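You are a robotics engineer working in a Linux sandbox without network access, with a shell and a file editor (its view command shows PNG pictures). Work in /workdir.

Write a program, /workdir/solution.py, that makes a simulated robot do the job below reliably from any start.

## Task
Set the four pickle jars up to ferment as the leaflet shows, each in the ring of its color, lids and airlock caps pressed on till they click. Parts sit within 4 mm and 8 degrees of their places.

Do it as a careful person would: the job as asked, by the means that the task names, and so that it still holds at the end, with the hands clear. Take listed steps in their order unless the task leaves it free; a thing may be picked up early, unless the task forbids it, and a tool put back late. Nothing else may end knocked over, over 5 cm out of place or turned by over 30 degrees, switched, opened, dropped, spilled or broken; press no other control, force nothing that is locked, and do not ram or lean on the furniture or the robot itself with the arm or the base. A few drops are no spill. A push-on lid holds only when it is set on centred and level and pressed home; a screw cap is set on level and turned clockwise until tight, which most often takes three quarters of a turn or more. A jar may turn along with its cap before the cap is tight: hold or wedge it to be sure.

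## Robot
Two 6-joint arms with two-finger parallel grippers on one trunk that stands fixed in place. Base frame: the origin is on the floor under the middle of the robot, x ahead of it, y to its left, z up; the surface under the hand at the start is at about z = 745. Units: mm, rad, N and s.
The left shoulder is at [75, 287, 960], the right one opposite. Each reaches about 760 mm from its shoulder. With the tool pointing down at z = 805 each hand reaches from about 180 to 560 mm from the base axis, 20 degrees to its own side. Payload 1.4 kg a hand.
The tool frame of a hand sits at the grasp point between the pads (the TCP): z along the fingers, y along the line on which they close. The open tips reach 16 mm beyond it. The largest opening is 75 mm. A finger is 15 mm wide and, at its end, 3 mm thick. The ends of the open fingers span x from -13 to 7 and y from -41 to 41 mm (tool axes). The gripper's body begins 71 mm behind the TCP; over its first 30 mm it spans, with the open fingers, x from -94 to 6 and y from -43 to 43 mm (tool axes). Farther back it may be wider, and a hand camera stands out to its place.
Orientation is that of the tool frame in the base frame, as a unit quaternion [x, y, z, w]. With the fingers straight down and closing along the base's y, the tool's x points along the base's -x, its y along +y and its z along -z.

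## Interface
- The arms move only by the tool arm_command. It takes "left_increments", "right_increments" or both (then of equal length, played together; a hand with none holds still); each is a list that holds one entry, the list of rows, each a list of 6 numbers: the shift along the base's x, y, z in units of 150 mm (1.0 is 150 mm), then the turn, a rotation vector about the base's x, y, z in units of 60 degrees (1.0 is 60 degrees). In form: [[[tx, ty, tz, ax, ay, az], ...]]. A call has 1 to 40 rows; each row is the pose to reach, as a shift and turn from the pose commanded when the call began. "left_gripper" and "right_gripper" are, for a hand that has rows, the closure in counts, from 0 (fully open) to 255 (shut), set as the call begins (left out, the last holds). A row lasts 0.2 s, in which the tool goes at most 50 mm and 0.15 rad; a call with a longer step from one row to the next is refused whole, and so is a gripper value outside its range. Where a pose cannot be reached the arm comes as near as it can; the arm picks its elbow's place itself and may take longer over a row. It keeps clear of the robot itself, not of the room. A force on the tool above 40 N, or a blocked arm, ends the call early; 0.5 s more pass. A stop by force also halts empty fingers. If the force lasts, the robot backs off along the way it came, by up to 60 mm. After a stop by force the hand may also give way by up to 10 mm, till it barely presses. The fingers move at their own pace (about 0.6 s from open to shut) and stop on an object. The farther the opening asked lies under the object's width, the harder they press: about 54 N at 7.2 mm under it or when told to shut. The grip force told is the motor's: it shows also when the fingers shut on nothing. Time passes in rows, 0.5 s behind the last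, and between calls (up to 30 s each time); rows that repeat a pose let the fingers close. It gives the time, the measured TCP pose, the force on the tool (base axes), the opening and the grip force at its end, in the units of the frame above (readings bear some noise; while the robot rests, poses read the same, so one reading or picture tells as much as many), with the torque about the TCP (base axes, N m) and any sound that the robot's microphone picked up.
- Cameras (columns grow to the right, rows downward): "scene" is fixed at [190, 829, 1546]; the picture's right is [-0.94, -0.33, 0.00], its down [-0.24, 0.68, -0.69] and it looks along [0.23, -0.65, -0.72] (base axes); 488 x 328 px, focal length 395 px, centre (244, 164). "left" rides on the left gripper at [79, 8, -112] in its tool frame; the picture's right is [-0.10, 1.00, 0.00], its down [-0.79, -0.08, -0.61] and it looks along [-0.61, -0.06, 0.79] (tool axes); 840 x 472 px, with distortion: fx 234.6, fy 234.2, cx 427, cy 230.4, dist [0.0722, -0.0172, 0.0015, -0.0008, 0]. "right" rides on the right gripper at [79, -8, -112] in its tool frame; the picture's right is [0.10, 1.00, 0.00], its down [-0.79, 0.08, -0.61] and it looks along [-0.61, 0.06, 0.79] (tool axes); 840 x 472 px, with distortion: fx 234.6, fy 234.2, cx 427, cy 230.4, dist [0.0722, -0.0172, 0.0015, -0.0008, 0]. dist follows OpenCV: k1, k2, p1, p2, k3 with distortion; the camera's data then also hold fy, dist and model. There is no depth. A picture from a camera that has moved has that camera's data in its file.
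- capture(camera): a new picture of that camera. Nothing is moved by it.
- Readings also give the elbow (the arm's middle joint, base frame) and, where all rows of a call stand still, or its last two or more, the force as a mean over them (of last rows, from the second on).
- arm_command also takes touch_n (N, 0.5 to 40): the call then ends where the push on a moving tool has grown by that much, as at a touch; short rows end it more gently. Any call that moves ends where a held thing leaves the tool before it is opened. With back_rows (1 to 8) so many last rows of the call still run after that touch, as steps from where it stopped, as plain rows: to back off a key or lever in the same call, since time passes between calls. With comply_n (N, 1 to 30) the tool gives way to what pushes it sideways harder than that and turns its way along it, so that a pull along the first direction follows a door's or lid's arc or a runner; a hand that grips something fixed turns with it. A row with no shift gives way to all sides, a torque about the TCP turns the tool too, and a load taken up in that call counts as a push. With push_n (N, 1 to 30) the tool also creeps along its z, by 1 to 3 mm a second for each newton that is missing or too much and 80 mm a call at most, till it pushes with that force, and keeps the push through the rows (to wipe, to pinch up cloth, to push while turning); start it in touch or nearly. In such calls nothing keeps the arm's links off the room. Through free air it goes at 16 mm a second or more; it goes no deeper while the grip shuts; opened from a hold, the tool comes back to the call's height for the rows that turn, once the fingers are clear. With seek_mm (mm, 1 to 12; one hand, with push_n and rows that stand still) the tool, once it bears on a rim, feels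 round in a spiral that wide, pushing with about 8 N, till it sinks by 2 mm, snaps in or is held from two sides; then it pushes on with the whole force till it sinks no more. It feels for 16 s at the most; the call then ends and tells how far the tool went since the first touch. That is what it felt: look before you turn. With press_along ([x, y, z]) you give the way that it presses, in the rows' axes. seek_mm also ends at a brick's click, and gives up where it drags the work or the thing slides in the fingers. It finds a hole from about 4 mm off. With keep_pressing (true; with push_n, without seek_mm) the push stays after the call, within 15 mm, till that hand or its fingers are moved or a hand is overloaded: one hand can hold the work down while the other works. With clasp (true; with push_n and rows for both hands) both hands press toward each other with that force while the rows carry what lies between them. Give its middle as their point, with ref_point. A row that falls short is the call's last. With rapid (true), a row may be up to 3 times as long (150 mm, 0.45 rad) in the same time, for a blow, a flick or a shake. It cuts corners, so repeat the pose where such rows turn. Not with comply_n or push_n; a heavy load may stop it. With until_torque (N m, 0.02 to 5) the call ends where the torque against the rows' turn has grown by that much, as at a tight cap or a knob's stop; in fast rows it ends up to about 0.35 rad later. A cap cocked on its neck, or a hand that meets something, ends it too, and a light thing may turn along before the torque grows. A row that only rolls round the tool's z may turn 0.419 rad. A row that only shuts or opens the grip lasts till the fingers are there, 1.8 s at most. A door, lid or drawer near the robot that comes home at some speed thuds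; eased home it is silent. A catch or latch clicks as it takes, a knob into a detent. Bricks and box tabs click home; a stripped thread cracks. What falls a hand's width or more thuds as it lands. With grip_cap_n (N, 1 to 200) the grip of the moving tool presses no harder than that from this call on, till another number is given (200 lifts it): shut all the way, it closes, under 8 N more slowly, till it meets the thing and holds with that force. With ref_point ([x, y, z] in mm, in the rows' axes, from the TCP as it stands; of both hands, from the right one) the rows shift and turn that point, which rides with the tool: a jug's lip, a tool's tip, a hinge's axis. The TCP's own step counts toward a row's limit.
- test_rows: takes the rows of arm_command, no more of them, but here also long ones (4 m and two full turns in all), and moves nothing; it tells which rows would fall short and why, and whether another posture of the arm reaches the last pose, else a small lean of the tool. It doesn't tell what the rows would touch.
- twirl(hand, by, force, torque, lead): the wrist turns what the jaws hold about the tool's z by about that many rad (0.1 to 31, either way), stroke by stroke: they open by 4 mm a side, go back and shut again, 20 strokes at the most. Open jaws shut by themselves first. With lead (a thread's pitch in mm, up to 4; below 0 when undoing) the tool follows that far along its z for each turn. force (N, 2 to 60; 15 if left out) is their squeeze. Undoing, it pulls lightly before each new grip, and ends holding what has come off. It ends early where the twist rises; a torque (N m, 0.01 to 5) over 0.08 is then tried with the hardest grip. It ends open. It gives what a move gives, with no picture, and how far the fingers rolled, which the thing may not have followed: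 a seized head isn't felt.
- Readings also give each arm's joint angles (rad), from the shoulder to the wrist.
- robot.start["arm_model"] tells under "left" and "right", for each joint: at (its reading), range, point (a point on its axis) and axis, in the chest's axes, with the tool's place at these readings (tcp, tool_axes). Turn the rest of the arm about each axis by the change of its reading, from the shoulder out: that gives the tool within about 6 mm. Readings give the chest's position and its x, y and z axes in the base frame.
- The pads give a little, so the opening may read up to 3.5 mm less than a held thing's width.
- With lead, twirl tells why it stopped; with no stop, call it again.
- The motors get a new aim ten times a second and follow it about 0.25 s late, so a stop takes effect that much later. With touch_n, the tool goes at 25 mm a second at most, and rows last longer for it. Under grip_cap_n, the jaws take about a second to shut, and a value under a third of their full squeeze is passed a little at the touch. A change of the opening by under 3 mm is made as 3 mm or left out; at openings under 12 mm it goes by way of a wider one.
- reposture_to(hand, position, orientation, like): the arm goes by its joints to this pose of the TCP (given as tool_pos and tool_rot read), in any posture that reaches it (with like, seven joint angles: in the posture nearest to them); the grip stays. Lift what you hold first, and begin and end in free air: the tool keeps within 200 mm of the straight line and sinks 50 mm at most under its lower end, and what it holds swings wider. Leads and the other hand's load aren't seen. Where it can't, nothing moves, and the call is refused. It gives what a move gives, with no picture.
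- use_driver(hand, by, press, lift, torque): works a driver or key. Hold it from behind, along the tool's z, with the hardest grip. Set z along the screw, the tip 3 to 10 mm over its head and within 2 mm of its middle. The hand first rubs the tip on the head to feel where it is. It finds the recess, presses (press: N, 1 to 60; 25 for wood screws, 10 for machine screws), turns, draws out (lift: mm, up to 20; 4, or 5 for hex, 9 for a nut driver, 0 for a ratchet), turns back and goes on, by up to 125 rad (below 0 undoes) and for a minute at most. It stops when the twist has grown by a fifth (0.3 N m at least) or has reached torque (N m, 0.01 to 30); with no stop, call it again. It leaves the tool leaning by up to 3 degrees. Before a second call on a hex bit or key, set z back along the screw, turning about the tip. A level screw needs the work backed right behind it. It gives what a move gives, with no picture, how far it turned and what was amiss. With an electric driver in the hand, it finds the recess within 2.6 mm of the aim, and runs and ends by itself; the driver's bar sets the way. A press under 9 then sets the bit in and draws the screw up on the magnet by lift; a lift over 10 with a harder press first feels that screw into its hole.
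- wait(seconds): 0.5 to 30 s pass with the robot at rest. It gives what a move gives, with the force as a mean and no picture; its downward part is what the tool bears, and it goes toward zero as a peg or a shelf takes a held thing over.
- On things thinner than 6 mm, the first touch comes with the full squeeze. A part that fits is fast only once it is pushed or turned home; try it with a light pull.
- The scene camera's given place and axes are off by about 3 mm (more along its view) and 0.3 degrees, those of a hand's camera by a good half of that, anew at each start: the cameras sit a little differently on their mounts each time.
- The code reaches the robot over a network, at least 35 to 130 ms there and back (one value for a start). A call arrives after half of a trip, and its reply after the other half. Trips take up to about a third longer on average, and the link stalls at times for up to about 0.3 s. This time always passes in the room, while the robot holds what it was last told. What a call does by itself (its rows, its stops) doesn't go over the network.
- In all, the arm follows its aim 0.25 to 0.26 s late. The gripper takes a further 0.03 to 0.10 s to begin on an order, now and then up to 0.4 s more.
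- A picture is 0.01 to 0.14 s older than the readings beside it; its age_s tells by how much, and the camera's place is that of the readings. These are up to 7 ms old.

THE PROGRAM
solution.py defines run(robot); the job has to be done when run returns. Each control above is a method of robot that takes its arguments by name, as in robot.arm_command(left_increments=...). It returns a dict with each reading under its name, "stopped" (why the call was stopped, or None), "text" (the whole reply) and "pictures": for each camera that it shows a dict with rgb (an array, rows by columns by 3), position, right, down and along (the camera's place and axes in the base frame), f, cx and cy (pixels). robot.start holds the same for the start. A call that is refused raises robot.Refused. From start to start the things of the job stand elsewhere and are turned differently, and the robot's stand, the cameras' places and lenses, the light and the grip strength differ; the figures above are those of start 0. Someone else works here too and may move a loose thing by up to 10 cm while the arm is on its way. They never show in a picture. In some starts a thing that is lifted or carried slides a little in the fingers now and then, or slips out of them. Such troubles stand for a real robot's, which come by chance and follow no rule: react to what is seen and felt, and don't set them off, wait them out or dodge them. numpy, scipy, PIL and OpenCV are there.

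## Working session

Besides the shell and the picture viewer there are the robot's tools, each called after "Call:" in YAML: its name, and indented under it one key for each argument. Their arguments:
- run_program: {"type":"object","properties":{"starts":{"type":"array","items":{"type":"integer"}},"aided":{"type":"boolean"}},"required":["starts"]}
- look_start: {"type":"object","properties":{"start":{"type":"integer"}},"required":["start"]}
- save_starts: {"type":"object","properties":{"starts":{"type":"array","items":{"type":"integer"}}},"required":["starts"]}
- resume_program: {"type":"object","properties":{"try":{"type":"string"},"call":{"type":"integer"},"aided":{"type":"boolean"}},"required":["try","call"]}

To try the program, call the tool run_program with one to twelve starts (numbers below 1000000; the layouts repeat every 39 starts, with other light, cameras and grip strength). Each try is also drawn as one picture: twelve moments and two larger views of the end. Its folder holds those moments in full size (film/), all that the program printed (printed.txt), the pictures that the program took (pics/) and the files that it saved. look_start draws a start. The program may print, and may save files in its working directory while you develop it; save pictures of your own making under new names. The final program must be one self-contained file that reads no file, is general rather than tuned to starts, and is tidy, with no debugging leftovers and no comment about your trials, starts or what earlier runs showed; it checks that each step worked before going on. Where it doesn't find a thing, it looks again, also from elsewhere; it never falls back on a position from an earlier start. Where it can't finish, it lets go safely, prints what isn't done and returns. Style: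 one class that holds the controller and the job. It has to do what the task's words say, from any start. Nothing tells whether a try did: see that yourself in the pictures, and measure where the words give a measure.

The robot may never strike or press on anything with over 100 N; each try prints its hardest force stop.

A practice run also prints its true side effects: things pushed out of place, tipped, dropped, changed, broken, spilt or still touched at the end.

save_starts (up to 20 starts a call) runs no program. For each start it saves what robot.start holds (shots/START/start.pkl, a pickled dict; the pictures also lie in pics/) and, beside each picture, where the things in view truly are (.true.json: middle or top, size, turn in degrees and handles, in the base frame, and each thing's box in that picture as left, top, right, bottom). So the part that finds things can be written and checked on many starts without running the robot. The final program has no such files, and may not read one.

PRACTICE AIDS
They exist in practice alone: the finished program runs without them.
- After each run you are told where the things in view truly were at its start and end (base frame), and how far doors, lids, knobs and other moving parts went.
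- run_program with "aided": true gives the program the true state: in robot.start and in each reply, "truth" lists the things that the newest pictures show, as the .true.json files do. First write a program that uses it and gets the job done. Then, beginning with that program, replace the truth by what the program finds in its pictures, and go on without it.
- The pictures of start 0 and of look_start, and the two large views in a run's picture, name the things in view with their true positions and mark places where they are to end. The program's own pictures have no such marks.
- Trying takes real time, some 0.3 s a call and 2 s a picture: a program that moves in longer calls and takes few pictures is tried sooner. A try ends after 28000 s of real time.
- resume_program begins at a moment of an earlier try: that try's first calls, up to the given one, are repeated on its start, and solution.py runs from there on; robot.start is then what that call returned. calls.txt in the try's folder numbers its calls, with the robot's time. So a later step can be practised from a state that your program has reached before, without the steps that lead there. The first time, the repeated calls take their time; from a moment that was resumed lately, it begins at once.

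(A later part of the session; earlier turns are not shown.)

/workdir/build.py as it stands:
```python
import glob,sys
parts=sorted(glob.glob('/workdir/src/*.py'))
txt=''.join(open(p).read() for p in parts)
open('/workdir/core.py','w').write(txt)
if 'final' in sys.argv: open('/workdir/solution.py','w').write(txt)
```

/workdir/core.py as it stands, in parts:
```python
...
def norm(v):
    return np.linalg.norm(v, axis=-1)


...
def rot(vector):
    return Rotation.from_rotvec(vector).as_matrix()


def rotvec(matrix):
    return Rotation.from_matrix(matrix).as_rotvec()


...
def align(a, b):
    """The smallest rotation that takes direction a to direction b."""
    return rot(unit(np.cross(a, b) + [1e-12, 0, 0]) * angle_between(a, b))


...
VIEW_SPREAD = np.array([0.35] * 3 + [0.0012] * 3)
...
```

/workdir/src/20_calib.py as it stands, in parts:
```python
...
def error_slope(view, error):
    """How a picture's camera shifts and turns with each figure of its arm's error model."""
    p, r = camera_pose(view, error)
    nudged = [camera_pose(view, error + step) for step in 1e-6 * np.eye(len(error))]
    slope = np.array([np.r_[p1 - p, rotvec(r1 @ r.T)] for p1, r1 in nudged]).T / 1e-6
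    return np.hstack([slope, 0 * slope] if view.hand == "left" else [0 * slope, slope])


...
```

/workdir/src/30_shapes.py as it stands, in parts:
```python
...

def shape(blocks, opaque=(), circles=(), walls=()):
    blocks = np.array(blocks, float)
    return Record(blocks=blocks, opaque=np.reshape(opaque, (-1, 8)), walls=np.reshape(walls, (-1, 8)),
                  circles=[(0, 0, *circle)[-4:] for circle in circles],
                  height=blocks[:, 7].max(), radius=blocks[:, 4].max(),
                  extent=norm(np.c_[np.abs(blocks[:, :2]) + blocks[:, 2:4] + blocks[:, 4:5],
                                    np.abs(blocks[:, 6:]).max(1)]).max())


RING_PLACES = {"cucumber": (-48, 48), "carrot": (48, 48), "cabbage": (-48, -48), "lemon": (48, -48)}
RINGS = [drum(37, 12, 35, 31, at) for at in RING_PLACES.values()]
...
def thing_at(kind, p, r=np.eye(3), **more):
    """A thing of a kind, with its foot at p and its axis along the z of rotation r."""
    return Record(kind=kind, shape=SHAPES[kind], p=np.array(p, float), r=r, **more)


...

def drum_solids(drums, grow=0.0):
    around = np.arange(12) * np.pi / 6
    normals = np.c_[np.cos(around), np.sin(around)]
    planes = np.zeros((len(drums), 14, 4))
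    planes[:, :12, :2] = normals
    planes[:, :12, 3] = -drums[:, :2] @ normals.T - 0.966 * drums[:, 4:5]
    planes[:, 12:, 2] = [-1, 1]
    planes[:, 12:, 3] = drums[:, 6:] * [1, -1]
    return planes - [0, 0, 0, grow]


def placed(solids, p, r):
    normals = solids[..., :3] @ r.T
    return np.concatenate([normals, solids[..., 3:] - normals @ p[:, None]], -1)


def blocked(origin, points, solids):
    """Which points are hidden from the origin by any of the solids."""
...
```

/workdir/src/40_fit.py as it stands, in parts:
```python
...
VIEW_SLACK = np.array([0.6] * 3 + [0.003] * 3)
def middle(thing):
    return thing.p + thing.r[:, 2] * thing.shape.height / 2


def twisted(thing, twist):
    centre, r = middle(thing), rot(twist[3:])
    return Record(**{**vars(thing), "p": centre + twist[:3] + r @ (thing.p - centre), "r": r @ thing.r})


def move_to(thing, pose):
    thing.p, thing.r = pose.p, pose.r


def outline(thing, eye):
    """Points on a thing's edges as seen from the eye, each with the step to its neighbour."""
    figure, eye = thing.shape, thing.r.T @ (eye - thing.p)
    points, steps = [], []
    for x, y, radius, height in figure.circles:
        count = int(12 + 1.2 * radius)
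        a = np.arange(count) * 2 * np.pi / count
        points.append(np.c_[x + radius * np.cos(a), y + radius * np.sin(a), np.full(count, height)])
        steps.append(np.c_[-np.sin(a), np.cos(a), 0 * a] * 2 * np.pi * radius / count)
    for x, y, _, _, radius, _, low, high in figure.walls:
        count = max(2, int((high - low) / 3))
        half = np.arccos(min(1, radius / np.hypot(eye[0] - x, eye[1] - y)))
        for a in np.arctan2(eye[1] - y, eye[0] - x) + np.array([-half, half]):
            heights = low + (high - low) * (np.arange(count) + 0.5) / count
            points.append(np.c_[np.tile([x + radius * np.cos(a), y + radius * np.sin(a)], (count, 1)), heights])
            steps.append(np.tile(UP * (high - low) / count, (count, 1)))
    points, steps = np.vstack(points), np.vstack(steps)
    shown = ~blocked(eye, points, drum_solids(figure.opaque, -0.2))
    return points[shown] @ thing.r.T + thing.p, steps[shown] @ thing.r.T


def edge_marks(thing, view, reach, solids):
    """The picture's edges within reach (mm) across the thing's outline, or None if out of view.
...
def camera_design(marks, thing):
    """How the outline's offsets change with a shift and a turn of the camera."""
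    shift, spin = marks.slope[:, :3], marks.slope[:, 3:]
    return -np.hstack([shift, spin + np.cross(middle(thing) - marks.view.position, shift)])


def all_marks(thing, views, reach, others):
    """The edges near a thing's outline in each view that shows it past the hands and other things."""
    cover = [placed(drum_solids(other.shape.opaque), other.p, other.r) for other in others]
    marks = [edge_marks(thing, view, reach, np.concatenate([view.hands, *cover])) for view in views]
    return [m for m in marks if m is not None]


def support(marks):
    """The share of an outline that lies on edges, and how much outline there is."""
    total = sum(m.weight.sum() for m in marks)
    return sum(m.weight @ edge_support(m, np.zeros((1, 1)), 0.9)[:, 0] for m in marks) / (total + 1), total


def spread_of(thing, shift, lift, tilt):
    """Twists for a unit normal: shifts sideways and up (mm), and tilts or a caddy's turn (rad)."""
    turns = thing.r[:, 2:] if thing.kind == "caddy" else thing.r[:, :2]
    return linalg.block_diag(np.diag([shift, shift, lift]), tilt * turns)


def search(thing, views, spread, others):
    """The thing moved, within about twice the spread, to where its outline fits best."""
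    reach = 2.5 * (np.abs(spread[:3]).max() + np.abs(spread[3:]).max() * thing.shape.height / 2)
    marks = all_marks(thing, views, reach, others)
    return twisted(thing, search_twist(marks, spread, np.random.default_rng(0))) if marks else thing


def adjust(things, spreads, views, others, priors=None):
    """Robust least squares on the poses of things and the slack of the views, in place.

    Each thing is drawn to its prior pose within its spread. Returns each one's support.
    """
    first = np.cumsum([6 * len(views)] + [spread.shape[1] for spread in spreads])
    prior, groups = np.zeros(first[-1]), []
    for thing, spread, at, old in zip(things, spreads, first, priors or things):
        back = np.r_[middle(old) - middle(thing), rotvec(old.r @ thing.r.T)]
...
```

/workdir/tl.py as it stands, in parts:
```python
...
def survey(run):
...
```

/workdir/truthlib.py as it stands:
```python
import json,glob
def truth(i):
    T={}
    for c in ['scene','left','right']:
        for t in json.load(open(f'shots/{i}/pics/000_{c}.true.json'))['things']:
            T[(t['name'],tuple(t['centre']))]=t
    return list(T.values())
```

Call:
run_program:
  starts: [25,32,23,33,14,20,22,26,38,4]
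  aided: true

```text
start 25: the program ran to its end; ended at 60 s after 47 calls; force stops 0; side effects: none; picture: runs/012_start25/film.png
truly, at the start (base frame, mm): fermenting caddy middle [440.0, 50.0, 762.0], turned -90.0 degrees; cucumber pickle jar middle [530.0, 365.0, 804.0], turned -64.0 degrees; pickling weight middle [389.0, 318.0, 768.0], turned 66.0 degrees; airlock middle [274.0, -402.0, 775.0], turned -16.0 degrees; carrot pickle jar middle [388.0, 430.0, 804.0], turned -29.0 degrees; pickling weight middle [386.0, 229.0, 768.0], turned 5.0 degrees; airlock middle [528.0, -381.0, 775.0], turned -1.0 degrees; cabbage pickle jar middle [512.0, 483.0, 804.0], turned 18.0 degrees; pickling weight middle [297.0, 363.0, 768.0], turned 75.0 degrees; airlock middle [354.0, -329.0, 785.0], turned -163.0 degrees; lemon pickle jar middle [555.0, 279.0, 804.0], turned -99.0 degrees; pickling weight middle [321.0, 288.0, 768.0], turned 177.0 degrees; airlock middle [292.0, -281.0, 785.0], turned 9.0 degrees; fermenting lid middle [577.0, -143.0, 764.0], turned -153.0 degrees; airlock cap middle [306.0, -107.0, 761.0], turned 60.0 degrees; fermenting lid middle [510.0, -240.0, 768.0], turned -90.0 degrees
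truly, at the end (base frame, mm): fermenting caddy middle [440.0, 50.0, 762.0], turned -90.0 degrees; cucumber pickle jar middle [530.0, 365.0, 804.0], turned -64.0 degrees; pickling weight middle [389.0, 318.0, 768.0], turned 66.0 degrees; airlock middle [274.0, -402.0, 775.0], turned -16.0 degrees; carrot pickle jar middle [388.0, 430.0, 804.0], turned -29.0 degrees; pickling weight middle [386.0, 229.0, 768.0], turned 5.0 degrees; airlock middle [528.0, -381.0, 775.0], turned -1.0 degrees; cabbage pickle jar middle [512.0, 483.0, 804.0], turned 18.0 degrees; pickling weight middle [297.0, 363.0, 768.0], turned 75.0 degrees; airlock middle [354.0, -329.0, 785.0], turned -163.0 degrees; lemon pickle jar middle [555.0, 279.0, 804.0], turned -99.0 degrees; pickling weight middle [321.0, 288.0, 768.0], turned 177.0 degrees; airlock middle [292.0, -281.0, 785.0], turned 9.0 degrees; fermenting lid middle [577.0, -143.0, 764.0], turned -153.0 degrees; airlock cap middle [306.0, -107.0, 761.0], turned 60.0 degrees; fermenting lid middle [510.0, -240.0, 768.0], turned -90.0 degrees

start 32: the program ran to its end; ended at 57 s after 47 calls; force stops 0; side effects: none; picture: runs/012_start32/film.png
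truly, at the start (base frame, mm): fermenting caddy middle [485.0, 8.0, 762.0], turned -88.0 degrees; cucumber pickle jar middle [564.0, 299.0, 804.0], turned -86.0 degrees; pickling weight middle [405.0, 290.0, 768.0], turned -83.0 degrees; airlock middle [486.0, -440.0, 775.0], turned 26.0 degrees; carrot pickle jar middle [500.0, 433.0, 804.0], turned -171.0 degrees; pickling weight middle [318.0, 178.0, 764.0], turned 91.0 degrees; airlock middle [395.0, -401.0, 770.0], turned 31.0 degrees; cabbage pickle jar middle [588.0, 384.0, 804.0], turned -180.0 degrees; pickling weight middle [347.0, 422.0, 768.0], turned 84.0 degrees; airlock middle [413.0, -454.0, 775.0], turned 87.0 degrees; lemon pickle jar middle [483.0, 111.0, 792.0], turned -42.0 degrees; pickling weight middle [328.0, 330.0, 768.0], turned 116.0 degrees; airlock middle [546.0, -445.0, 775.0], turned 69.0 degrees; fermenting lid middle [581.0, -187.0, 768.0], turned -80.0 degrees; airlock cap middle [327.0, -151.0, 756.0], turned -94.0 degrees; fermenting lid middle [560.0, -290.0, 768.0], turned -90.0 degrees
truly, at the end (base frame, mm): fermenting caddy middle [485.0, 8.0, 762.0], turned -88.0 degrees; cucumber pickle jar middle [564.0, 299.0, 804.0], turned -86.0 degrees; pickling weight middle [405.0, 290.0, 768.0], turned -83.0 degrees; airlock middle [486.0, -440.0, 775.0], turned 26.0 degrees; carrot pickle jar middle [500.0, 433.0, 804.0], turned -171.0 degrees; pickling weight middle [318.0, 178.0, 764.0], turned 91.0 degrees; airlock middle [395.0, -401.0, 770.0], turned 31.0 degrees; cabbage pickle jar middle [588.0, 384.0, 804.0], turned -180.0 degrees; pickling weight middle [347.0, 422.0, 768.0], turned 84.0 degrees; airlock middle [413.0, -454.0, 775.0], turned 87.0 degrees; lemon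 pickle jar middle [483.0, 111.0, 792.0], turned -42.0 degrees; pickling weight middle [328.0, 330.0, 768.0], turned 116.0 degrees; airlock middle [546.0, -445.0, 775.0], turned 69.0 degrees; fermenting lid middle [581.0, -187.0, 768.0], turned -80.0 degrees; airlock cap middle [327.0, -151.0, 756.0], turned -94.0 degrees; fermenting lid middle [560.0, -290.0, 768.0], turned -90.0 degrees

start 23: the program ran to its end; ended at 57 s after 47 calls; force stops 0; side effects: none; picture: runs/012_start23/film.png
truly, at the start (base frame, mm): fermenting caddy middle [501.0, 49.0, 762.0], turned -94.0 degrees; cucumber pickle jar middle [670.0, 332.0, 801.0], turned -147.0 degrees; pickling weight middle [505.0, 298.0, 768.0], turned -85.0 degrees; airlock middle [643.0, -306.0, 785.0], turned 112.0 degrees; carrot pickle jar middle [489.0, 528.0, 775.0], turned 5.0 degrees; pickling weight middle [535.0, 209.0, 768.0], turned 32.0 degrees; airlock middle [587.0, -329.0, 785.0], turned -162.0 degrees; cabbage pickle jar middle [584.0, 478.0, 801.0], turned -172.0 degrees; pickling weight middle [576.0, 288.0, 768.0], turned -1.0 degrees; airlock middle [527.0, -381.0, 775.0], turned -91.0 degrees; lemon pickle jar middle [631.0, 214.0, 804.0], turned -76.0 degrees; pickling weight middle [384.0, 310.0, 768.0], turned -8.0 degrees; airlock middle [626.0, -390.0, 775.0], turned -51.0 degrees; fermenting lid middle [679.0, -145.0, 764.0], turned -45.0 degrees; airlock cap middle [398.0, -172.0, 761.0], turned 109.0 degrees; fermenting lid middle [610.0, -240.0, 768.0], turned -90.0 degrees
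truly, at the end (base frame, mm): fermenting caddy middle [501.0, 49.0, 762.0], turned -94.0 degrees; cucumber pickle jar middle [670.0, 332.0, 801.0], turned -147.0 degrees; pickling weight middle [505.0, 298.0, 768.0], turned -85.0 degrees; airlock middle [643.0, -306.0, 785.0], turned 112.0 degrees; carrot pickle jar middle [489.0, 528.0, 775.0], turned 5.0 degrees; pickling weight middle [535.0, 209.0, 768.0], turned 32.0 degrees; airlock middle [587.0, -329.0, 785.0], turned -162.0 degrees; cabbage pickle jar middle [584.0, 478.0, 801.0], turned -172.0 degrees; pickling weight middle [576.0, 288.0, 768.0], turned -1.0 degrees; airlock middle [527.0, -381.0, 775.0], turned -91.0 degrees; lemon pickle jar middle [631.0, 214.0, 804.0], turned -76.0 degrees; pickling weight middle [384.0, 310.0, 768.0], turned -8.0 degrees; airlock middle [626.0, -390.0, 775.0], turned -51.0 degrees; fermenting lid middle [679.0, -145.0, 764.0], turned -45.0 degrees; airlock cap middle [398.0, -172.0, 761.0], turned 109.0 degrees; fermenting lid middle [610.0, -240.0, 768.0], turned -90.0 degrees

start 33: the program ran to its end; ended at 62 s after 47 calls; force stops 0; side effects: none; picture: runs/012_start33/film.png
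truly, at the start (base frame, mm): fermenting caddy middle [585.0, -54.0, 762.0], turned -87.0 degrees; cucumber pickle jar middle [678.0, 237.0, 804.0], turned -81.0 degrees; pickling weight middle [572.0, 248.0, 768.0], turned 92.0 degrees; airlock middle [582.0, -504.0, 762.0], turned 16.0 degrees; carrot pickle jar middle [428.0, 301.0, 800.0], turned 84.0 degrees; pickling weight middle [551.0, 158.0, 768.0], turned 102.0 degrees; airlock middle [723.0, -487.0, 775.0], turned 69.0 degrees; cabbage pickle jar middle [679.0, 327.0, 804.0], turned -86.0 degrees; pickling weight middle [454.0, 384.0, 765.0], turned -12.0 degrees; airlock middle [419.0, -492.0, 775.0], turned 178.0 degrees; lemon pickle jar middle [705.0, 123.0, 804.0], turned 159.0 degrees; pickling weight middle [464.0, 183.0, 768.0], turned -53.0 degrees; airlock middle [477.0, -503.0, 775.0], turned 119.0 degrees; fermenting lid middle [729.0, -255.0, 764.0], turned -123.0 degrees; airlock cap middle [443.0, -245.0, 761.0], turned 132.0 degrees; fermenting lid middle [660.0, -340.0, 768.0], turned -90.0 degrees
truly, at the end (base frame, mm): fermenting caddy middle [585.0, -54.0, 762.0], turned -87.0 degrees; cucumber pickle jar middle [678.0, 237.0, 804.0], turned -81.0 degrees; pickling weight middle [572.0, 248.0, 768.0], turned 92.0 degrees; airlock middle [582.0, -504.0, 762.0], turned 16.0 degrees; carrot pickle jar middle [428.0, 301.0, 800.0], turned 84.0 degrees; pickling weight middle [551.0, 158.0, 768.0], turned 102.0 degrees; airlock middle [723.0, -487.0, 775.0], turned 69.0 degrees; cabbage pickle jar middle [679.0, 327.0, 804.0], turned -86.0 degrees; pickling weight middle [454.0, 384.0, 765.0], turned -12.0 degrees; airlock middle [419.0, -492.0, 775.0], turned 178.0 degrees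; lemon pickle jar middle [705.0, 123.0, 804.0], turned 159.0 degrees; pickling weight middle [464.0, 183.0, 768.0], turned -53.0 degrees; airlock middle [477.0, -503.0, 775.0], turned 119.0 degrees; fermenting lid middle [729.0, -255.0, 764.0], turned -123.0 degrees; airlock cap middle [443.0, -245.0, 761.0], turned 132.0 degrees; fermenting lid middle [660.0, -340.0, 768.0], turned -90.0 degrees

start 14: the program ran to its end; ended at 57 s after 47 calls; force stops 0; side effects: none; picture: runs/012_start14/film.png
truly, at the start (base frame, mm): fermenting caddy middle [507.0, -49.0, 762.0], turned -85.0 degrees; cucumber pickle jar middle [679.0, 243.0, 800.0], turned 88.0 degrees; pickling weight middle [598.0, 302.0, 768.0], turned -2.0 degrees; airlock middle [737.0, -427.0, 760.0], turned -97.0 degrees; carrot pickle jar middle [503.0, 362.0, 804.0], turned 55.0 degrees; pickling weight middle [461.0, 123.0, 768.0], turned -150.0 degrees; airlock middle [429.0, -582.0, 760.0], turned -177.0 degrees; cabbage pickle jar middle [608.0, 395.0, 800.0], turned 171.0 degrees; pickling weight middle [405.0, 364.0, 768.0], turned 155.0 degrees; airlock middle [588.0, -507.0, 775.0], turned -136.0 degrees; lemon pickle jar middle [610.0, 150.0, 804.0], turned -115.0 degrees; pickling weight middle [385.0, 185.0, 768.0], turned -125.0 degrees; airlock middle [369.0, -508.0, 775.0], turned 164.0 degrees; fermenting lid middle [668.0, -261.0, 766.0], turned 165.0 degrees; airlock cap middle [401.0, -201.0, 759.0], turned 164.0 degrees; fermenting lid middle [637.0, -357.0, 768.0], turned -125.0 degrees
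truly, at the end (base frame, mm): fermenting caddy middle [507.0, -49.0, 762.0], turned -85.0 degrees; cucumber pickle jar middle [679.0, 243.0, 800.0], turned 88.0 degrees; pickling weight middle [598.0, 302.0, 768.0], turned -2.0 degrees; airlock middle [737.0, -427.0, 760.0], turned -97.0 degrees; carrot pickle jar middle [503.0, 362.0, 804.0], turned 55.0 degrees; pickling weight middle [461.0, 123.0, 768.0], turned -150.0 degrees; airlock middle [429.0, -582.0, 760.0], turned -177.0 degrees; cabbage pickle jar middle [608.0, 395.0, 800.0], turned 171.0 degrees; pickling weight middle [405.0, 364.0, 768.0], turned 155.0 degrees; airlock middle [588.0, -507.0, 775.0], turned -136.0 degrees; lemon pickle jar middle [610.0, 150.0, 804.0], turned -115.0 degrees; pickling weight middle [385.0, 185.0, 768.0], turned -125.0 degrees; airlock middle [369.0, -508.0, 775.0], turned 164.0 degrees; fermenting lid middle [668.0, -261.0, 766.0], turned 165.0 degrees; airlock cap middle [401.0, -201.0, 759.0], turned 164.0 degrees; fermenting lid middle [637.0, -357.0, 768.0], turned -125.0 degrees

start 20: the program ran to its end; ended at 67 s after 48 calls; force stops 0; side effects: none; picture: runs/012_start20/film.png
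truly, at the start (base frame, mm): fermenting caddy middle [516.0, 68.0, 762.0], turned 172.0 degrees; cucumber pickle jar middle [646.0, 342.0, 804.0], turned -78.0 degrees; pickling weight middle [556.0, 338.0, 768.0], turned -88.0 degrees; airlock middle [614.0, -408.0, 775.0], turned 148.0 degrees; carrot pickle jar middle [565.0, 446.0, 804.0], turned -71.0 degrees; pickling weight middle [515.0, 249.0, 768.0], turned -107.0 degrees; airlock middle [509.0, -348.0, 785.0], turned -100.0 degrees; cabbage pickle jar middle [687.0, 475.0, 804.0], turned 144.0 degrees; pickling weight middle [486.0, 447.0, 768.0], turned 180.0 degrees; airlock middle [679.0, -399.0, 775.0], turned 116.0 degrees; lemon pickle jar middle [434.0, 246.0, 804.0], turned 161.0 degrees; pickling weight middle [463.0, 356.0, 768.0], turned 38.0 degrees; airlock middle [427.0, -391.0, 775.0], turned -131.0 degrees; fermenting lid middle [695.0, -120.0, 766.0], turned 130.0 degrees; airlock cap middle [416.0, -120.0, 757.0], turned -105.0 degrees; fermenting lid middle [700.0, -240.0, 768.0], turned 38.0 degrees
truly, at the end (base frame, mm): fermenting caddy middle [516.0, 68.0, 762.0], turned 172.0 degrees; cucumber pickle jar middle [646.0, 342.0, 804.0], turned -78.0 degrees; pickling weight middle [556.0, 338.0, 768.0], turned -88.0 degrees; airlock middle [614.0, -408.0, 775.0], turned 148.0 degrees; carrot pickle jar middle [565.0, 446.0, 804.0], turned -71.0 degrees; pickling weight middle [515.0, 249.0, 768.0], turned -107.0 degrees; airlock middle [509.0, -348.0, 785.0], turned -100.0 degrees; cabbage pickle jar middle [687.0, 475.0, 804.0], turned 144.0 degrees; pickling weight middle [486.0, 447.0, 768.0], turned 180.0 degrees; airlock middle [679.0, -399.0, 775.0], turned 116.0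 degrees; lemon pickle jar middle [434.0, 246.0, 804.0], turned 161.0 degrees; pickling weight middle [463.0, 356.0, 768.0], turned 38.0 degrees; airlock middle [427.0, -391.0, 775.0], turned -131.0 degrees; fermenting lid middle [695.0, -120.0, 766.0], turned 130.0 degrees; airlock cap middle [416.0, -120.0, 757.0], turned -105.0 degrees; fermenting lid middle [700.0, -240.0, 768.0], turned 38.0 degrees

start 22: the program ran to its end; ended at 68 s after 47 calls; force stops 0; side effects: none; picture: runs/012_start22/film.png
truly, at the start (base frame, mm): fermenting caddy middle [536.0, -25.0, 762.0], turned -87.0 degrees; cucumber pickle jar middle [671.0, 258.0, 800.0], turned -43.0 degrees; pickling weight middle [510.0, 252.0, 768.0], turned -88.0 degrees; airlock middle [644.0, -553.0, 760.0], turned -153.0 degrees; carrot pickle jar middle [507.0, 342.0, 804.0], turned -103.0 degrees; pickling weight middle [419.0, 174.0, 768.0], turned -12.0 degrees; airlock middle [583.0, -493.0, 760.0], turned -123.0 degrees; cabbage pickle jar middle [602.0, 372.0, 804.0], turned 180.0 degrees; pickling weight middle [377.0, 337.0, 768.0], turned 157.0 degrees; airlock middle [382.0, -435.0, 785.0], turned 48.0 degrees; lemon pickle jar middle [643.0, 161.0, 804.0], turned -33.0 degrees; pickling weight middle [420.0, 249.0, 768.0], turned -88.0 degrees; airlock middle [414.0, -495.0, 775.0], turned 49.0 degrees; fermenting lid middle [670.0, -238.0, 766.0], turned -42.0 degrees; airlock cap middle [415.0, -230.0, 761.0], turned -90.0 degrees; fermenting lid middle [664.0, -354.0, 767.0], turned 41.0 degrees
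truly, at the end (base frame, mm): fermenting caddy middle [536.0, -25.0, 762.0], turned -87.0 degrees; cucumber pickle jar middle [671.0, 258.0, 800.0], turned -43.0 degrees; pickling weight middle [510.0, 252.0, 768.0], turned -88.0 degrees; airlock middle [644.0, -553.0, 760.0], turned -153.0 degrees; carrot pickle jar middle [507.0, 342.0, 804.0], turned -103.0 degrees; pickling weight middle [419.0, 174.0, 768.0], turned -12.0 degrees; airlock middle [583.0, -493.0, 760.0], turned -123.0 degrees; cabbage pickle jar middle [602.0, 372.0, 804.0], turned 180.0 degrees; pickling weight middle [377.0, 337.0, 768.0], turned 157.0 degrees; airlock middle [382.0, -435.0, 785.0], turned 48.0 degrees; lemon pickle jar middle [643.0, 161.0, 804.0], turned -33.0 degrees; pickling weight middle [420.0, 249.0, 768.0], turned -88.0 degrees; airlock middle [414.0, -495.0, 775.0], turned 49.0 degrees; fermenting lid middle [670.0, -238.0, 766.0], turned -42.0 degrees; airlock cap middle [415.0, -230.0, 761.0], turned -90.0 degrees; fermenting lid middle [664.0, -354.0, 767.0], turned 41.0 degrees

start 26: the program ran to its end; ended at 59 s after 47 calls; force stops 0; side effects: none; picture: runs/012_start26/film.png
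truly, at the start (base frame, mm): fermenting caddy middle [492.0, -89.0, 762.0], turned -102.0 degrees; cucumber pickle jar middle [628.0, 229.0, 804.0], turned -72.0 degrees; pickling weight middle [534.0, 183.0, 768.0], turned 2.0 degrees; airlock middle [543.0, -460.0, 785.0], turned -160.0 degrees; carrot pickle jar middle [526.0, 305.0, 804.0], turned -97.0 degrees; pickling weight middle [434.0, 102.0, 768.0], turned -33.0 degrees; airlock middle [493.0, -539.0, 760.0], turned 9.0 degrees; cabbage pickle jar middle [615.0, 318.0, 804.0], turned -77.0 degrees; pickling weight middle [414.0, 315.0, 768.0], turned -46.0 degrees; airlock middle [404.0, -521.0, 785.0], turned 171.0 degrees; lemon pickle jar middle [524.0, 86.0, 804.0], turned 138.0 degrees; pickling weight middle [405.0, 226.0, 768.0], turned -75.0 degrees; airlock middle [656.0, -538.0, 775.0], turned 61.0 degrees; fermenting lid middle [640.0, -263.0, 766.0], turned -16.0 degrees; airlock cap middle [420.0, -263.0, 761.0], turned -93.0 degrees; fermenting lid middle [679.0, -402.0, 764.0], turned 74.0 degrees
truly, at the end (base frame, mm): fermenting caddy middle [492.0, -89.0, 762.0], turned -102.0 degrees; cucumber pickle jar middle [628.0, 229.0, 804.0], turned -72.0 degrees; pickling weight middle [534.0, 183.0, 768.0], turned 2.0 degrees; airlock middle [543.0, -460.0, 785.0], turned -160.0 degrees; carrot pickle jar middle [526.0, 305.0, 804.0], turned -97.0 degrees; pickling weight middle [434.0, 102.0, 768.0], turned -33.0 degrees; airlock middle [493.0, -539.0, 760.0], turned 9.0 degrees; cabbage pickle jar middle [615.0, 318.0, 804.0], turned -77.0 degrees; pickling weight middle [414.0, 315.0, 768.0], turned -46.0 degrees; airlock middle [404.0, -521.0, 785.0], turned 171.0 degrees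; lemon pickle jar middle [524.0, 86.0, 804.0], turned 138.0 degrees; pickling weight middle [405.0, 226.0, 768.0], turned -75.0 degrees; airlock middle [656.0, -538.0, 775.0], turned 61.0 degrees; fermenting lid middle [640.0, -263.0, 766.0], turned -16.0 degrees; airlock cap middle [420.0, -263.0, 761.0], turned -93.0 degrees; fermenting lid middle [679.0, -402.0, 764.0], turned 74.0 degrees

start 38: the program ran to its end; ended at 61 s after 47 calls; force stops 0; side effects: none; picture: runs/012_start38/film.png
truly, at the start (base frame, mm): fermenting caddy middle [512.0, -83.0, 762.0], turned 79.0 degrees; cucumber pickle jar middle [613.0, 193.0, 804.0], turned -80.0 degrees; pickling weight middle [489.0, 157.0, 768.0], turned -165.0 degrees; airlock middle [677.0, -451.0, 775.0], turned 14.0 degrees; carrot pickle jar middle [524.0, 283.0, 804.0], turned -105.0 degrees; pickling weight middle [395.0, 121.0, 768.0], turned 17.0 degrees; airlock middle [590.0, -451.0, 785.0], turned 115.0 degrees; cabbage pickle jar middle [650.0, 323.0, 804.0], turned 172.0 degrees; pickling weight middle [412.0, 275.0, 768.0], turned 26.0 degrees; airlock middle [401.0, -418.0, 785.0], turned 82.0 degrees; lemon pickle jar middle [638.0, 107.0, 804.0], turned 80.0 degrees; pickling weight middle [388.0, 195.0, 768.0], turned 110.0 degrees; airlock middle [576.0, -544.0, 775.0], turned 142.0 degrees; fermenting lid middle [614.0, -264.0, 768.0], turned -58.0 degrees; airlock cap middle [381.0, -248.0, 756.0], turned -175.0 degrees; fermenting lid middle [631.0, -358.0, 768.0], turned 27.0 degrees
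truly, at the end (base frame, mm): fermenting caddy middle [512.0, -83.0, 762.0], turned 79.0 degrees; cucumber pickle jar middle [613.0, 193.0, 804.0], turned -80.0 degrees; pickling weight middle [489.0, 157.0, 768.0], turned -165.0 degrees; airlock middle [677.0, -451.0, 775.0], turned 14.0 degrees; carrot pickle jar middle [524.0, 283.0, 804.0], turned -105.0 degrees; pickling weight middle [395.0, 121.0, 768.0], turned 17.0 degrees; airlock middle [590.0, -451.0, 785.0], turned 115.0 degrees; cabbage pickle jar middle [650.0, 323.0, 804.0], turned 172.0 degrees; pickling weight middle [412.0, 275.0, 768.0], turned 26.0 degrees; airlock middle [401.0, -418.0, 785.0], turned 82.0 degrees; lemon pickle jar middle [638.0, 107.0, 804.0], turned 80.0 degrees; pickling weight middle [388.0, 195.0, 768.0], turned 110.0 degrees; airlock middle [576.0, -544.0, 775.0], turned 142.0 degrees; fermenting lid middle [614.0, -264.0, 768.0], turned -58.0 degrees; airlock cap middle [381.0, -248.0, 756.0], turned -175.0 degrees; fermenting lid middle [631.0, -358.0, 768.0], turned 27.0 degrees

start 4: the program ran to its end; ended at 74 s after 47 calls; force stops 0; side effects: none; picture: runs/012_start4/film.png
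truly, at the start (base frame, mm): fermenting caddy middle [464.0, -108.0, 762.0], turned -160.0 degrees; cucumber pickle jar middle [570.0, 196.0, 804.0], turned -30.0 degrees; pickling weight middle [470.0, 190.0, 768.0], turned -90.0 degrees; airlock middle [590.0, -554.0, 775.0], turned 58.0 degrees; carrot pickle jar middle [464.0, 315.0, 804.0], turned -156.0 degrees; pickling weight middle [421.0, 66.0, 768.0], turned 120.0 degrees; airlock middle [347.0, -556.0, 775.0], turned 131.0 degrees; cabbage pickle jar middle [578.0, 343.0, 800.0], turned 147.0 degrees; pickling weight middle [328.0, 335.0, 765.0], turned 68.0 degrees; airlock middle [316.0, -475.0, 775.0], turned 1.0 degrees; lemon pickle jar middle [346.0, 104.0, 804.0], turned 91.0 degrees; pickling weight middle [341.0, 213.0, 768.0], turned 174.0 degrees; airlock middle [458.0, -634.0, 760.0], turned -43.0 degrees; fermenting lid middle [603.0, -291.0, 768.0], turned -174.0 degrees; airlock cap middle [365.0, -280.0, 761.0], turned -90.0 degrees; fermenting lid middle [585.0, -395.0, 768.0], turned -23.0 degrees
truly, at the end (base frame, mm): fermenting caddy middle [464.0, -108.0, 762.0], turned -160.0 degrees; cucumber pickle jar middle [570.0, 196.0, 804.0], turned -30.0 degrees; pickling weight middle [470.0, 190.0, 768.0], turned -90.0 degrees; airlock middle [590.0, -554.0, 775.0], turned 58.0 degrees; carrot pickle jar middle [464.0, 315.0, 804.0], turned -156.0 degrees; pickling weight middle [421.0, 66.0, 768.0], turned 120.0 degrees; airlock middle [347.0, -556.0, 775.0], turned 131.0 degrees; cabbage pickle jar middle [578.0, 343.0, 800.0], turned 147.0 degrees; pickling weight middle [328.0, 335.0, 765.0], turned 68.0 degrees; airlock middle [316.0, -475.0, 775.0], turned 1.0 degrees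; lemon pickle jar middle [346.0, 104.0, 804.0], turned 91.0 degrees; pickling weight middle [341.0, 213.0, 768.0], turned 174.0 degrees; airlock middle [458.0, -634.0, 760.0], turned -43.0 degrees; fermenting lid middle [603.0, -291.0, 768.0], turned -174.0 degrees; airlock cap middle [365.0, -280.0, 761.0], turned -90.0 degrees; fermenting lid middle [585.0, -395.0, 768.0], turned -23.0 degrees
```

```bash
cd /workdir && export OMP_NUM_THREADS=1
python3 - <<'E'
s=open('src/40_fit.py').read()
a=s.index('def adjust')
s=s[:a]+'''def adjust(things, spreads, views, others, priors=None, calibration=None):
    """Robust least squares on the poses of things and the slack of the views, in place.

    Each thing is drawn to its prior pose within its spread. With a calibration, the arms' error
    models are corrected as well. Returns each thing's support.
    """
    shared = len(calibration.doubt) if calibration else 0
    slacks = [np.c_[error_slope(view, calibration.errors[view.hand]) @ calibration.doubt, np.diag(VIEW_SPREAD)]
              if calibration else np.diag(VIEW_SLACK) for view in views]
    own = [np.r_[:shared, shared + 6 * k:shared + 6 * k + 6] for k in range(len(views))]
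    first = np.cumsum([shared + 6 * len(views)] + [spread.shape[1] for spread in spreads])
    prior, groups = np.zeros(first[-1]), []
    for thing, spread, at, old in zip(things, spreads, first, priors or things):
        back = np.r_[middle(old) - middle(thing), rotvec(align(thing.r[:, 2], old.r[:, 2]))]
        prior[at:at + spread.shape[1]] = np.linalg.lstsq(spread, back)[0]
        for marks in all_marks(thing, views, 2, others + things):
            k = next(k for k, view in enumerate(views) if view is marks.view)
            groups.append((marks, np.r_[own[k], at:at + spread.shape[1]],
                           np.hstack([camera_design(marks, thing) @ slacks[k], marks.slope @ spread])))
    state = np.zeros(len(prior))
    for blur in (1.5, 1.2, 1.0, 0.8, 0.7, 0.7):
        h, g = np.eye(len(state)), prior.copy()
        for marks, index, design in groups:
            near = np.exp(-0.5 * (((design @ state[index])[:, None] - marks.where) / blur)**2) * marks.strength
            total = near.sum(1)
            weight = marks.weight * total / (total + 0.25) / (0.6 + blur)**2
            h[np.ix_(index, index)] += design.T @ (design * weight[:, None])
            g[index] += design.T @ (weight * (near * marks.where).sum(1) / (total + 1e-9))
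        state = np.linalg.solve(h, g)
    for view, slack, index in zip(views, slacks, own):
        change = slack @ state[index]
        view.position, view.rotation = view.position + change[:3], rot(change[3:]) @ view.rotation
    for thing, spread, at in zip(things, spreads, first):
        move_to(thing, twisted(thing, spread @ state[at:at + spread.shape[1]]))
    if calibration:
        for error, change in zip(calibration.errors.values(), np.split(calibration.doubt @ state[:shared], 2)):
            error += change
    return [support(all_marks(thing, views, 1, others + things)) for thing in things]


'''
s=s.replace('''    cover = [placed(drum_solids(other.shape.opaque), other.p, other.r) for other in others]
    marks = [edge_marks(thing, view, reach, np.concatenate([view.hands, *cover])) for view in views]
    return [m for m in marks if m is not None]''','''    marks = [edge_marks(thing, view, reach, cover(thing, view, others)) for view in views]
    return [m for m in marks if m is not None]''')
s=s.replace('''def all_marks(''','''def cover(thing, view, others):
    """The solids of the hands, and of those other things that may hide this one in a view."""
    sight, solids = middle(thing) - view.position, [view.hands]
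    for other in others:
        offset = middle(other) - view.position
        aside = offset - sight * np.clip(offset @ sight / (sight @ sight), 0, 1)
        if other is not thing and norm(aside) < other.shape.span + thing.shape.span:
            solids.append(placed(other.shape.solids, other.p, other.r))
    return np.concatenate(solids)


def all_marks(''')
s=s.replace("~blocked(eye, points, drum_solids(figure.opaque, -0.2))","~blocked(eye, points, figure.solids + [0, 0, 0, 0.2])")
open('src/40_fit.py','w').write(s)
s=open('src/30_shapes.py').read()
a=s.index('def drum_solids');b=s.index('def placed')
ds=s[a:b].replace(", grow=0.0","").replace("planes - [0, 0, 0, grow]","planes");s=s[:a]+s[b:]
a=s.index('def shape(');b=s.index('RING_PLACES =')
s=s[:a]+ds+'''def shape(blocks, opaque=(), circles=(), walls=()):
    """The figures of a kind of thing; extent and span are its reach from its foot and its middle."""
    blocks = np.array(blocks, float)
    reach, height = norm(np.abs(blocks[:, :2]) + blocks[:, 2:4]) + blocks[:, 4], blocks[:, 7].max()
    return Record(blocks=blocks, solids=drum_solids(np.reshape(opaque, (-1, 8))), walls=np.reshape(walls, (-1, 8)),
                  circles=[(0, 0, *circle)[-4:] for circle in circles], height=height, radius=blocks[:, 4].max(),
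                  extent=np.hypot(reach.max(), np.abs(blocks[:, 6:]).max()), span=np.hypot(reach.max(), height / 2))


'''+s[b:]
open('src/30_shapes.py','w').write(s)
E
python3 build.py; cat > t10.py <<'E'
from tl import *
from truthlib import truth
def anchored(run,verbose=True):
    V,cal=survey(run)
    T=truth(int(run.split('start')[1])%39)
    T=[thing(x['name'].split()[-1],x['centre'],x['yaw']) for x in T if x['tilt']==0]
    t=T[0]
    for sp in (7,3,1.5):
        t=search(t,V,np.diag([sp,sp,sp,.002*sp,.002*sp,.003*sp]),[])
    G=t.r@T[0].r.T;print('caddy',t.p-T[0].p,np.degrees(rotvec(G)))
    F=[t]
    for t0 in T[1:]:
        u=thing_at(t0.kind,t.p+G@(t0.p-T[0].p))
        for sp in (3,1.5): u=search(u,V,spread_of(u,sp,sp,.01),[])
        F.append(u)
    for rep in range(2):
        P=[thing_at(u.kind,[*u.p[:2],round(t0.p[2]/5)*5]) for u,t0 in zip(F,T)]
        t1=time.time();S=adjust(F,[np.diag([8,8,.3,.002,.002,.02])]+[spread_of(u,8,.4,.01) for u in F[1:]],V,[],P,cal)
    A=np.array([u.p for u in F]);B=np.array([u.p for u in T]);a,b=A-A.mean(0),B-B.mean(0)
    z=(a[:,0]+1j*a[:,1]);w=(b[:,0]+1j*b[:,1]);k=(z*w.conj()).sum()/(w*w.conj()).sum();res=z-k/abs(k)*w
    print(run,'shift',(A-B).mean(0),'scale %.4f yaw %.2f'%(abs(k),np.degrees(np.angle(k))),'res',np.abs(res),'z',(A-B)[:,2].std().round(2),'t %.1f'%(time.time()-t1))
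    print('   support',np.array(S)[:,0])
    for h,e in cal.errors.items(): print('  ',(e.reshape(4,6)*np.array([[1e3]*6,[1e3]*6,[1,1,1,1e3,1e3,1e3],[1,1,1,1e3,1e3,1e3]])).ravel().round(1))
    return V,cal,F
if __name__=='__main__':
    for run in sys.argv[1:]: anchored(run)
E
(python3 t10.py 012_start25 012_start32 012_start23 012_start33 012_start14 > o1.txt 2>&1 &  python3 t10.py 012_start20 012_start22 012_start26 012_start38 012_start4 > o2.txt 2>&1; wait); cat o1.txt o2.txt
```

```text
012_start25 median 0.22080861223784384 1266
caddy [-7.03  0.98  3.66] [-0.94 -0.92 -0.38]
012_start25 shift [-4.88  1.95  0.01] scale 1.0113 yaw -0.09 res [2.04 4.69 2.81 4.84 5.68 1.2  4.92 4.69 3.07 4.56 2.71 2.65 4.05 2.73 3.71] z 0.45 t 1.1
   support [0.57 0.63 0.71 0.61 0.61 0.74 0.64 0.61 0.67 0.6  0.69 0.72 0.64 0.82 0.81]
   [ -0.6  11.3 -20.2  31.7   4.2  28.9   0.    0.    0.1   2.5  16.2   0.   -1.2  -1.5   1.8  -1.9   0.1   0.5  -1.8   5.2  -2.4  -3.1  -9.4   0. ]
   [  3.7   7.7   4.3  14.5  17.3  99.8   0.    0.5   0.2   7.2  15.2   0.    0.    2.   -0.2  -0.4  -0.7  -0.7  -1.   -5.2  -0.7   3.8 -13.1   0.1]
012_start32 median 0.23511426846610278 1202
caddy [-4.46 -8.29  0.55] [-0.21 -1.15 -0.73]
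012_start32 shift [-1.67 -8.01  0.  ] scale 1.0079 yaw -0.87 res [1.79 2.78 1.79 3.38 2.92 3.59 4.18 3.96 2.43 2.91 2.34 2.91] z 0.54 t 0.9
   support [0.6  0.67 0.72 0.64 0.7  0.67 0.66 0.63 0.69 0.66 0.77 0.78]
   [  6.6  13.9 -13.5  -9.  -20.6   4.6   0.    0.7   0.9   4.9  18.1   0.    3.   -1.3  -3.6  -2.1  -0.6   0.7  -3.4   1.8   3.2  -2.3 -14.1  -0.1]
   [-12.3   5.8  11.    9.5   9.1 -53.2   0.    0.6   0.3   3.8  14.7   0.    1.6   0.7  -1.2  -1.5   0.5  -0.4   0.5  -1.4  -0.6   5.6 -14.1  -0.2]
012_start23 median 0.21835644134483645 1480
caddy [-6.82 -3.11  1.07] [-0.73 -0.63 -0.34]
012_start23 shift [-5.85 -3.06  0.01] scale 0.9981 yaw -0.22 res [1.32 0.84 1.54 0.06 0.67 0.68 0.97 0.9  0.71 0.71 0.78 0.61] z 0.47 t 0.9
   support [0.56 0.69 0.62 0.7  0.55 0.69 0.57 0.64 0.69 0.53 0.74 0.7 ]
   [ -6.2  11.5   2.9   5.  -30.2   0.1   0.    0.4  -0.4   3.1  13.5   0.    0.3   0.9  -4.6   0.3   1.9  -0.5  -0.9   1.4  -0.2  -5.8 -17.5   0.1]
   [  0.2   2.   19.4   5.7  13.  -11.5   0.    1.2  -0.5   8.3  15.7   0.   -0.2  -0.2  -3.    1.6   0.2   0.1   0.3  -0.9   0.4   1.  -15.1   0. ]
012_start33 median 0.239443544944606 1266
caddy [-3.59 11.26  0.85] [-0.72 -0.91  0.59]
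012_start33 shift [-2.75 12.7   0.05] scale 1.0030 yaw 1.10 res [1.99 2.47 0.44 0.37 1.81 2.81 3.02 1.68 0.15 2.69 1.54 1.62] z 0.43 t 1.0
   support [0.52 0.59 0.56 0.59 0.47 0.63 0.48 0.6  0.59 0.48 0.75 0.68]
   [-16.8  15.8   2.3  38.3  22.8  28.2   0.    0.7   0.1   5.5  13.6   0.    0.8  -0.1  -1.   -0.3   0.3  -0.    1.1   1.5  -3.1  -4.9 -24.8   0.3]
   [ 17.2  10.6 -13.2  -7.7 -10.1  15.2   0.    1.   -0.2   4.3  16.    0.   -0.9   1.9   0.8   1.9  -2.1  -0.7  -3.5  -1.2  -4.2   2.1 -16.1   0.3]
012_start14 median 0.21572406289901008 1373
caddy [-9.48 -6.61  7.12] [-1.32 -1.   -1.18]
012_start14 shift [-8.83 -5.87  0.02] scale 0.9991 yaw -1.02 res [2.33 0.32 1.61 0.95 0.41 0.68 0.15 0.94 1.45 0.93] z 0.59 t 0.8
   support [0.57 0.69 0.66 0.66 0.71 0.62 0.65 0.68 0.59 0.72]
   [14.7 -5.8 -1.2 12.2  2.9 -4.3  0.   1.1  0.3  4.9 10.1  0.   1.4  1.3 -2.5 -2.  -0.6 -0.6 -0.4  0.4  1.6 -0.1  3.5 -0.2]
   [-2.5 -1.  10.  48.6 26.5 57.7  0.   0.6 -0.1  6.3 14.1  0.   0.5  1.2 -3.7  0.  -0.8 -0.4  2.  -0.3 -4.9  2.3 -9.  -0. ]
012_start20 median 0.23858258785541203 877
caddy [-2.71  9.55 -2.73] [1.03 0.11 0.07]
012_start20 shift [ 0.8  10.16  0.  ] scale 1.0081 yaw 0.64 res [1.19 3.37 2.02 4.67 2.62 0.93 4.73 3.72 3.15 2.64 1.46 1.9  7.16 7.75] z 0.64 t 1.0
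   support [0.56 0.62 0.64 0.51 0.65 0.7  0.52 0.67 0.57 0.53 0.69 0.64 0.43 0.72]
   [-12.2  17.9  -6.   10.   13.1  53.9   0.    0.8  -0.3   5.2  14.4   0.    1.9  -1.3  -2.3  -0.3  -0.    0.5  -3.5   5.6  -2.7  -8.8 -32.    0.2]
   [  9.2   6.3  -2.  -40.7 -46.2  74.8   0.    1.    0.7   3.3  24.6   0.   -0.7   1.    0.5   0.9  -1.7  -0.3  -3.8  -4.5  -1.1 -10.2 -32.4   0.1]
012_start22 median 0.2250615395255165 943
caddy [-1.28 -8.66 -3.34] [-0.74 -0.31 -1.05]
012_start22 shift [ 3.58 -6.74  0.04] scale 1.0087 yaw -0.99 res [2.16 1.49 3.22 1.14 4.31 1.98 4.29 1.56 1.57 4.42 2.95] z 0.43 t 0.8
   support [0.57 0.71 0.67 0.69 0.64 0.68 0.62 0.68 0.71 0.59 0.83]
   [ 14.2  19.6   3.5 -47.3   3.8  56.1   0.    1.2  -1.7   4.3  27.5   0.   -0.6   1.8   0.   -2.7  -2.4  -1.   -4.2   1.4   1.6  -5.1 -27.   -0.3]
   [-25.7  15.2  -3.7  20.8 -24.7 -31.9   0.    0.5   0.4   3.2  11.4   0.   -1.9   0.1   0.2  -0.5  -1.5  -0.1   0.8  -2.1  -1.2  -0.6 -16.4  -0.5]
012_start26 median 0.2356062433780719 1481
caddy [-7.42 12.2   3.7 ] [-0.93 -0.57  1.45]
012_start26 shift [-7.11 12.86  0.06] scale 1.0086 yaw 1.53 res [2.19 2.77 1.   3.96 4.17 0.73 4.54 2.73 4.22 1.71 1.66 4.08 2.94] z 0.3 t 1.0
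   support [0.49 0.53 0.65 0.53 0.6  0.62 0.55 0.59 0.54 0.64 0.64 0.53 0.71]
   [-33.1   4.6   5.1  75.9 -17.6  20.1   0.    0.8  -0.2   3.9   9.9   0.    2.1  -1.4  -2.2  -1.8   1.1   0.6   2.6   5.7  -3.2  -1.1  -8.7   0.6]
   [ 29.9   6.4 -11.5 -24.4   0.7  38.8   0.    0.9   0.1  -0.8   2.1   0.    1.2   3.3  -0.5   7.1   3.2  -1.2  -8.   -6.4  -5.1   5.6 -18.9   0.6]
012_start38 median 0.24304328477031123 1218
caddy [ -4.59 -11.6    5.38] [ 0.56 -1.34 -0.96]
012_start38 shift [ -1.74 -12.43   0.02] scale 1.0115 yaw -1.45 res [2.43 4.05 1.77 4.05 4.46 2.08 4.41 5.88 3.92 4.39 1.87 2.97 5.28 2.7  3.7 ] z 0.38 t 1.2
   support [0.59 0.62 0.69 0.49 0.68 0.69 0.54 0.64 0.67 0.55 0.69 0.7  0.62 0.73 0.74]
   [ 12.6   2.  -16.4 -23.6 -35.5 -21.7   0.    0.9  -0.2   1.5   9.1   0.    2.8   0.4  -2.5   0.7   0.2  -0.2  -4.7   5.8  -0.2  -0.4  -6.7  -0.2]
   [-31.5   6.8  -8.8  58.7 -11.6  13.3   0.    0.2   0.4   4.6  19.3   0.   -0.6   0.3  -1.3   0.3  -4.9   0.1   2.1  -5.2  -4.5  -3.1  -8.9  -0.6]
012_start4 median 0.2254069665349784 888
caddy [-4.87 -9.99  2.17] [-0.41  0.28 -0.67]
012_start4 shift [-4.36 -9.86  0.03] scale 1.0107 yaw -0.87 res [0.63 4.08 2.83 4.66 5.59 1.72 4.96 3.52 3.01 3.54 2.38 2.   3.19] z 0.24 t 1.0
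   support [0.55 0.59 0.67 0.63 0.69 0.67 0.51 0.54 0.66 0.66 0.72 0.83 0.77]
   [ 15.8   9.   -3.   -6.9   3.9   5.8   0.    0.1  -0.2   2.5  14.9   0.   -0.1  -1.5  -2.9   2.6  -0.    0.6  -2.6   0.2  -2.7  -3.3 -18.3  -0.3]
   [ -6.7   6.1   2.1  35.8  38.4 -44.1   0.    0.5  -0.4   9.1  24.9   0.   -0.5   0.6   0.1  -3.8  -5.7  -0.5   1.3   0.5  -1.6   2.1 -10.9  -0.1]
```

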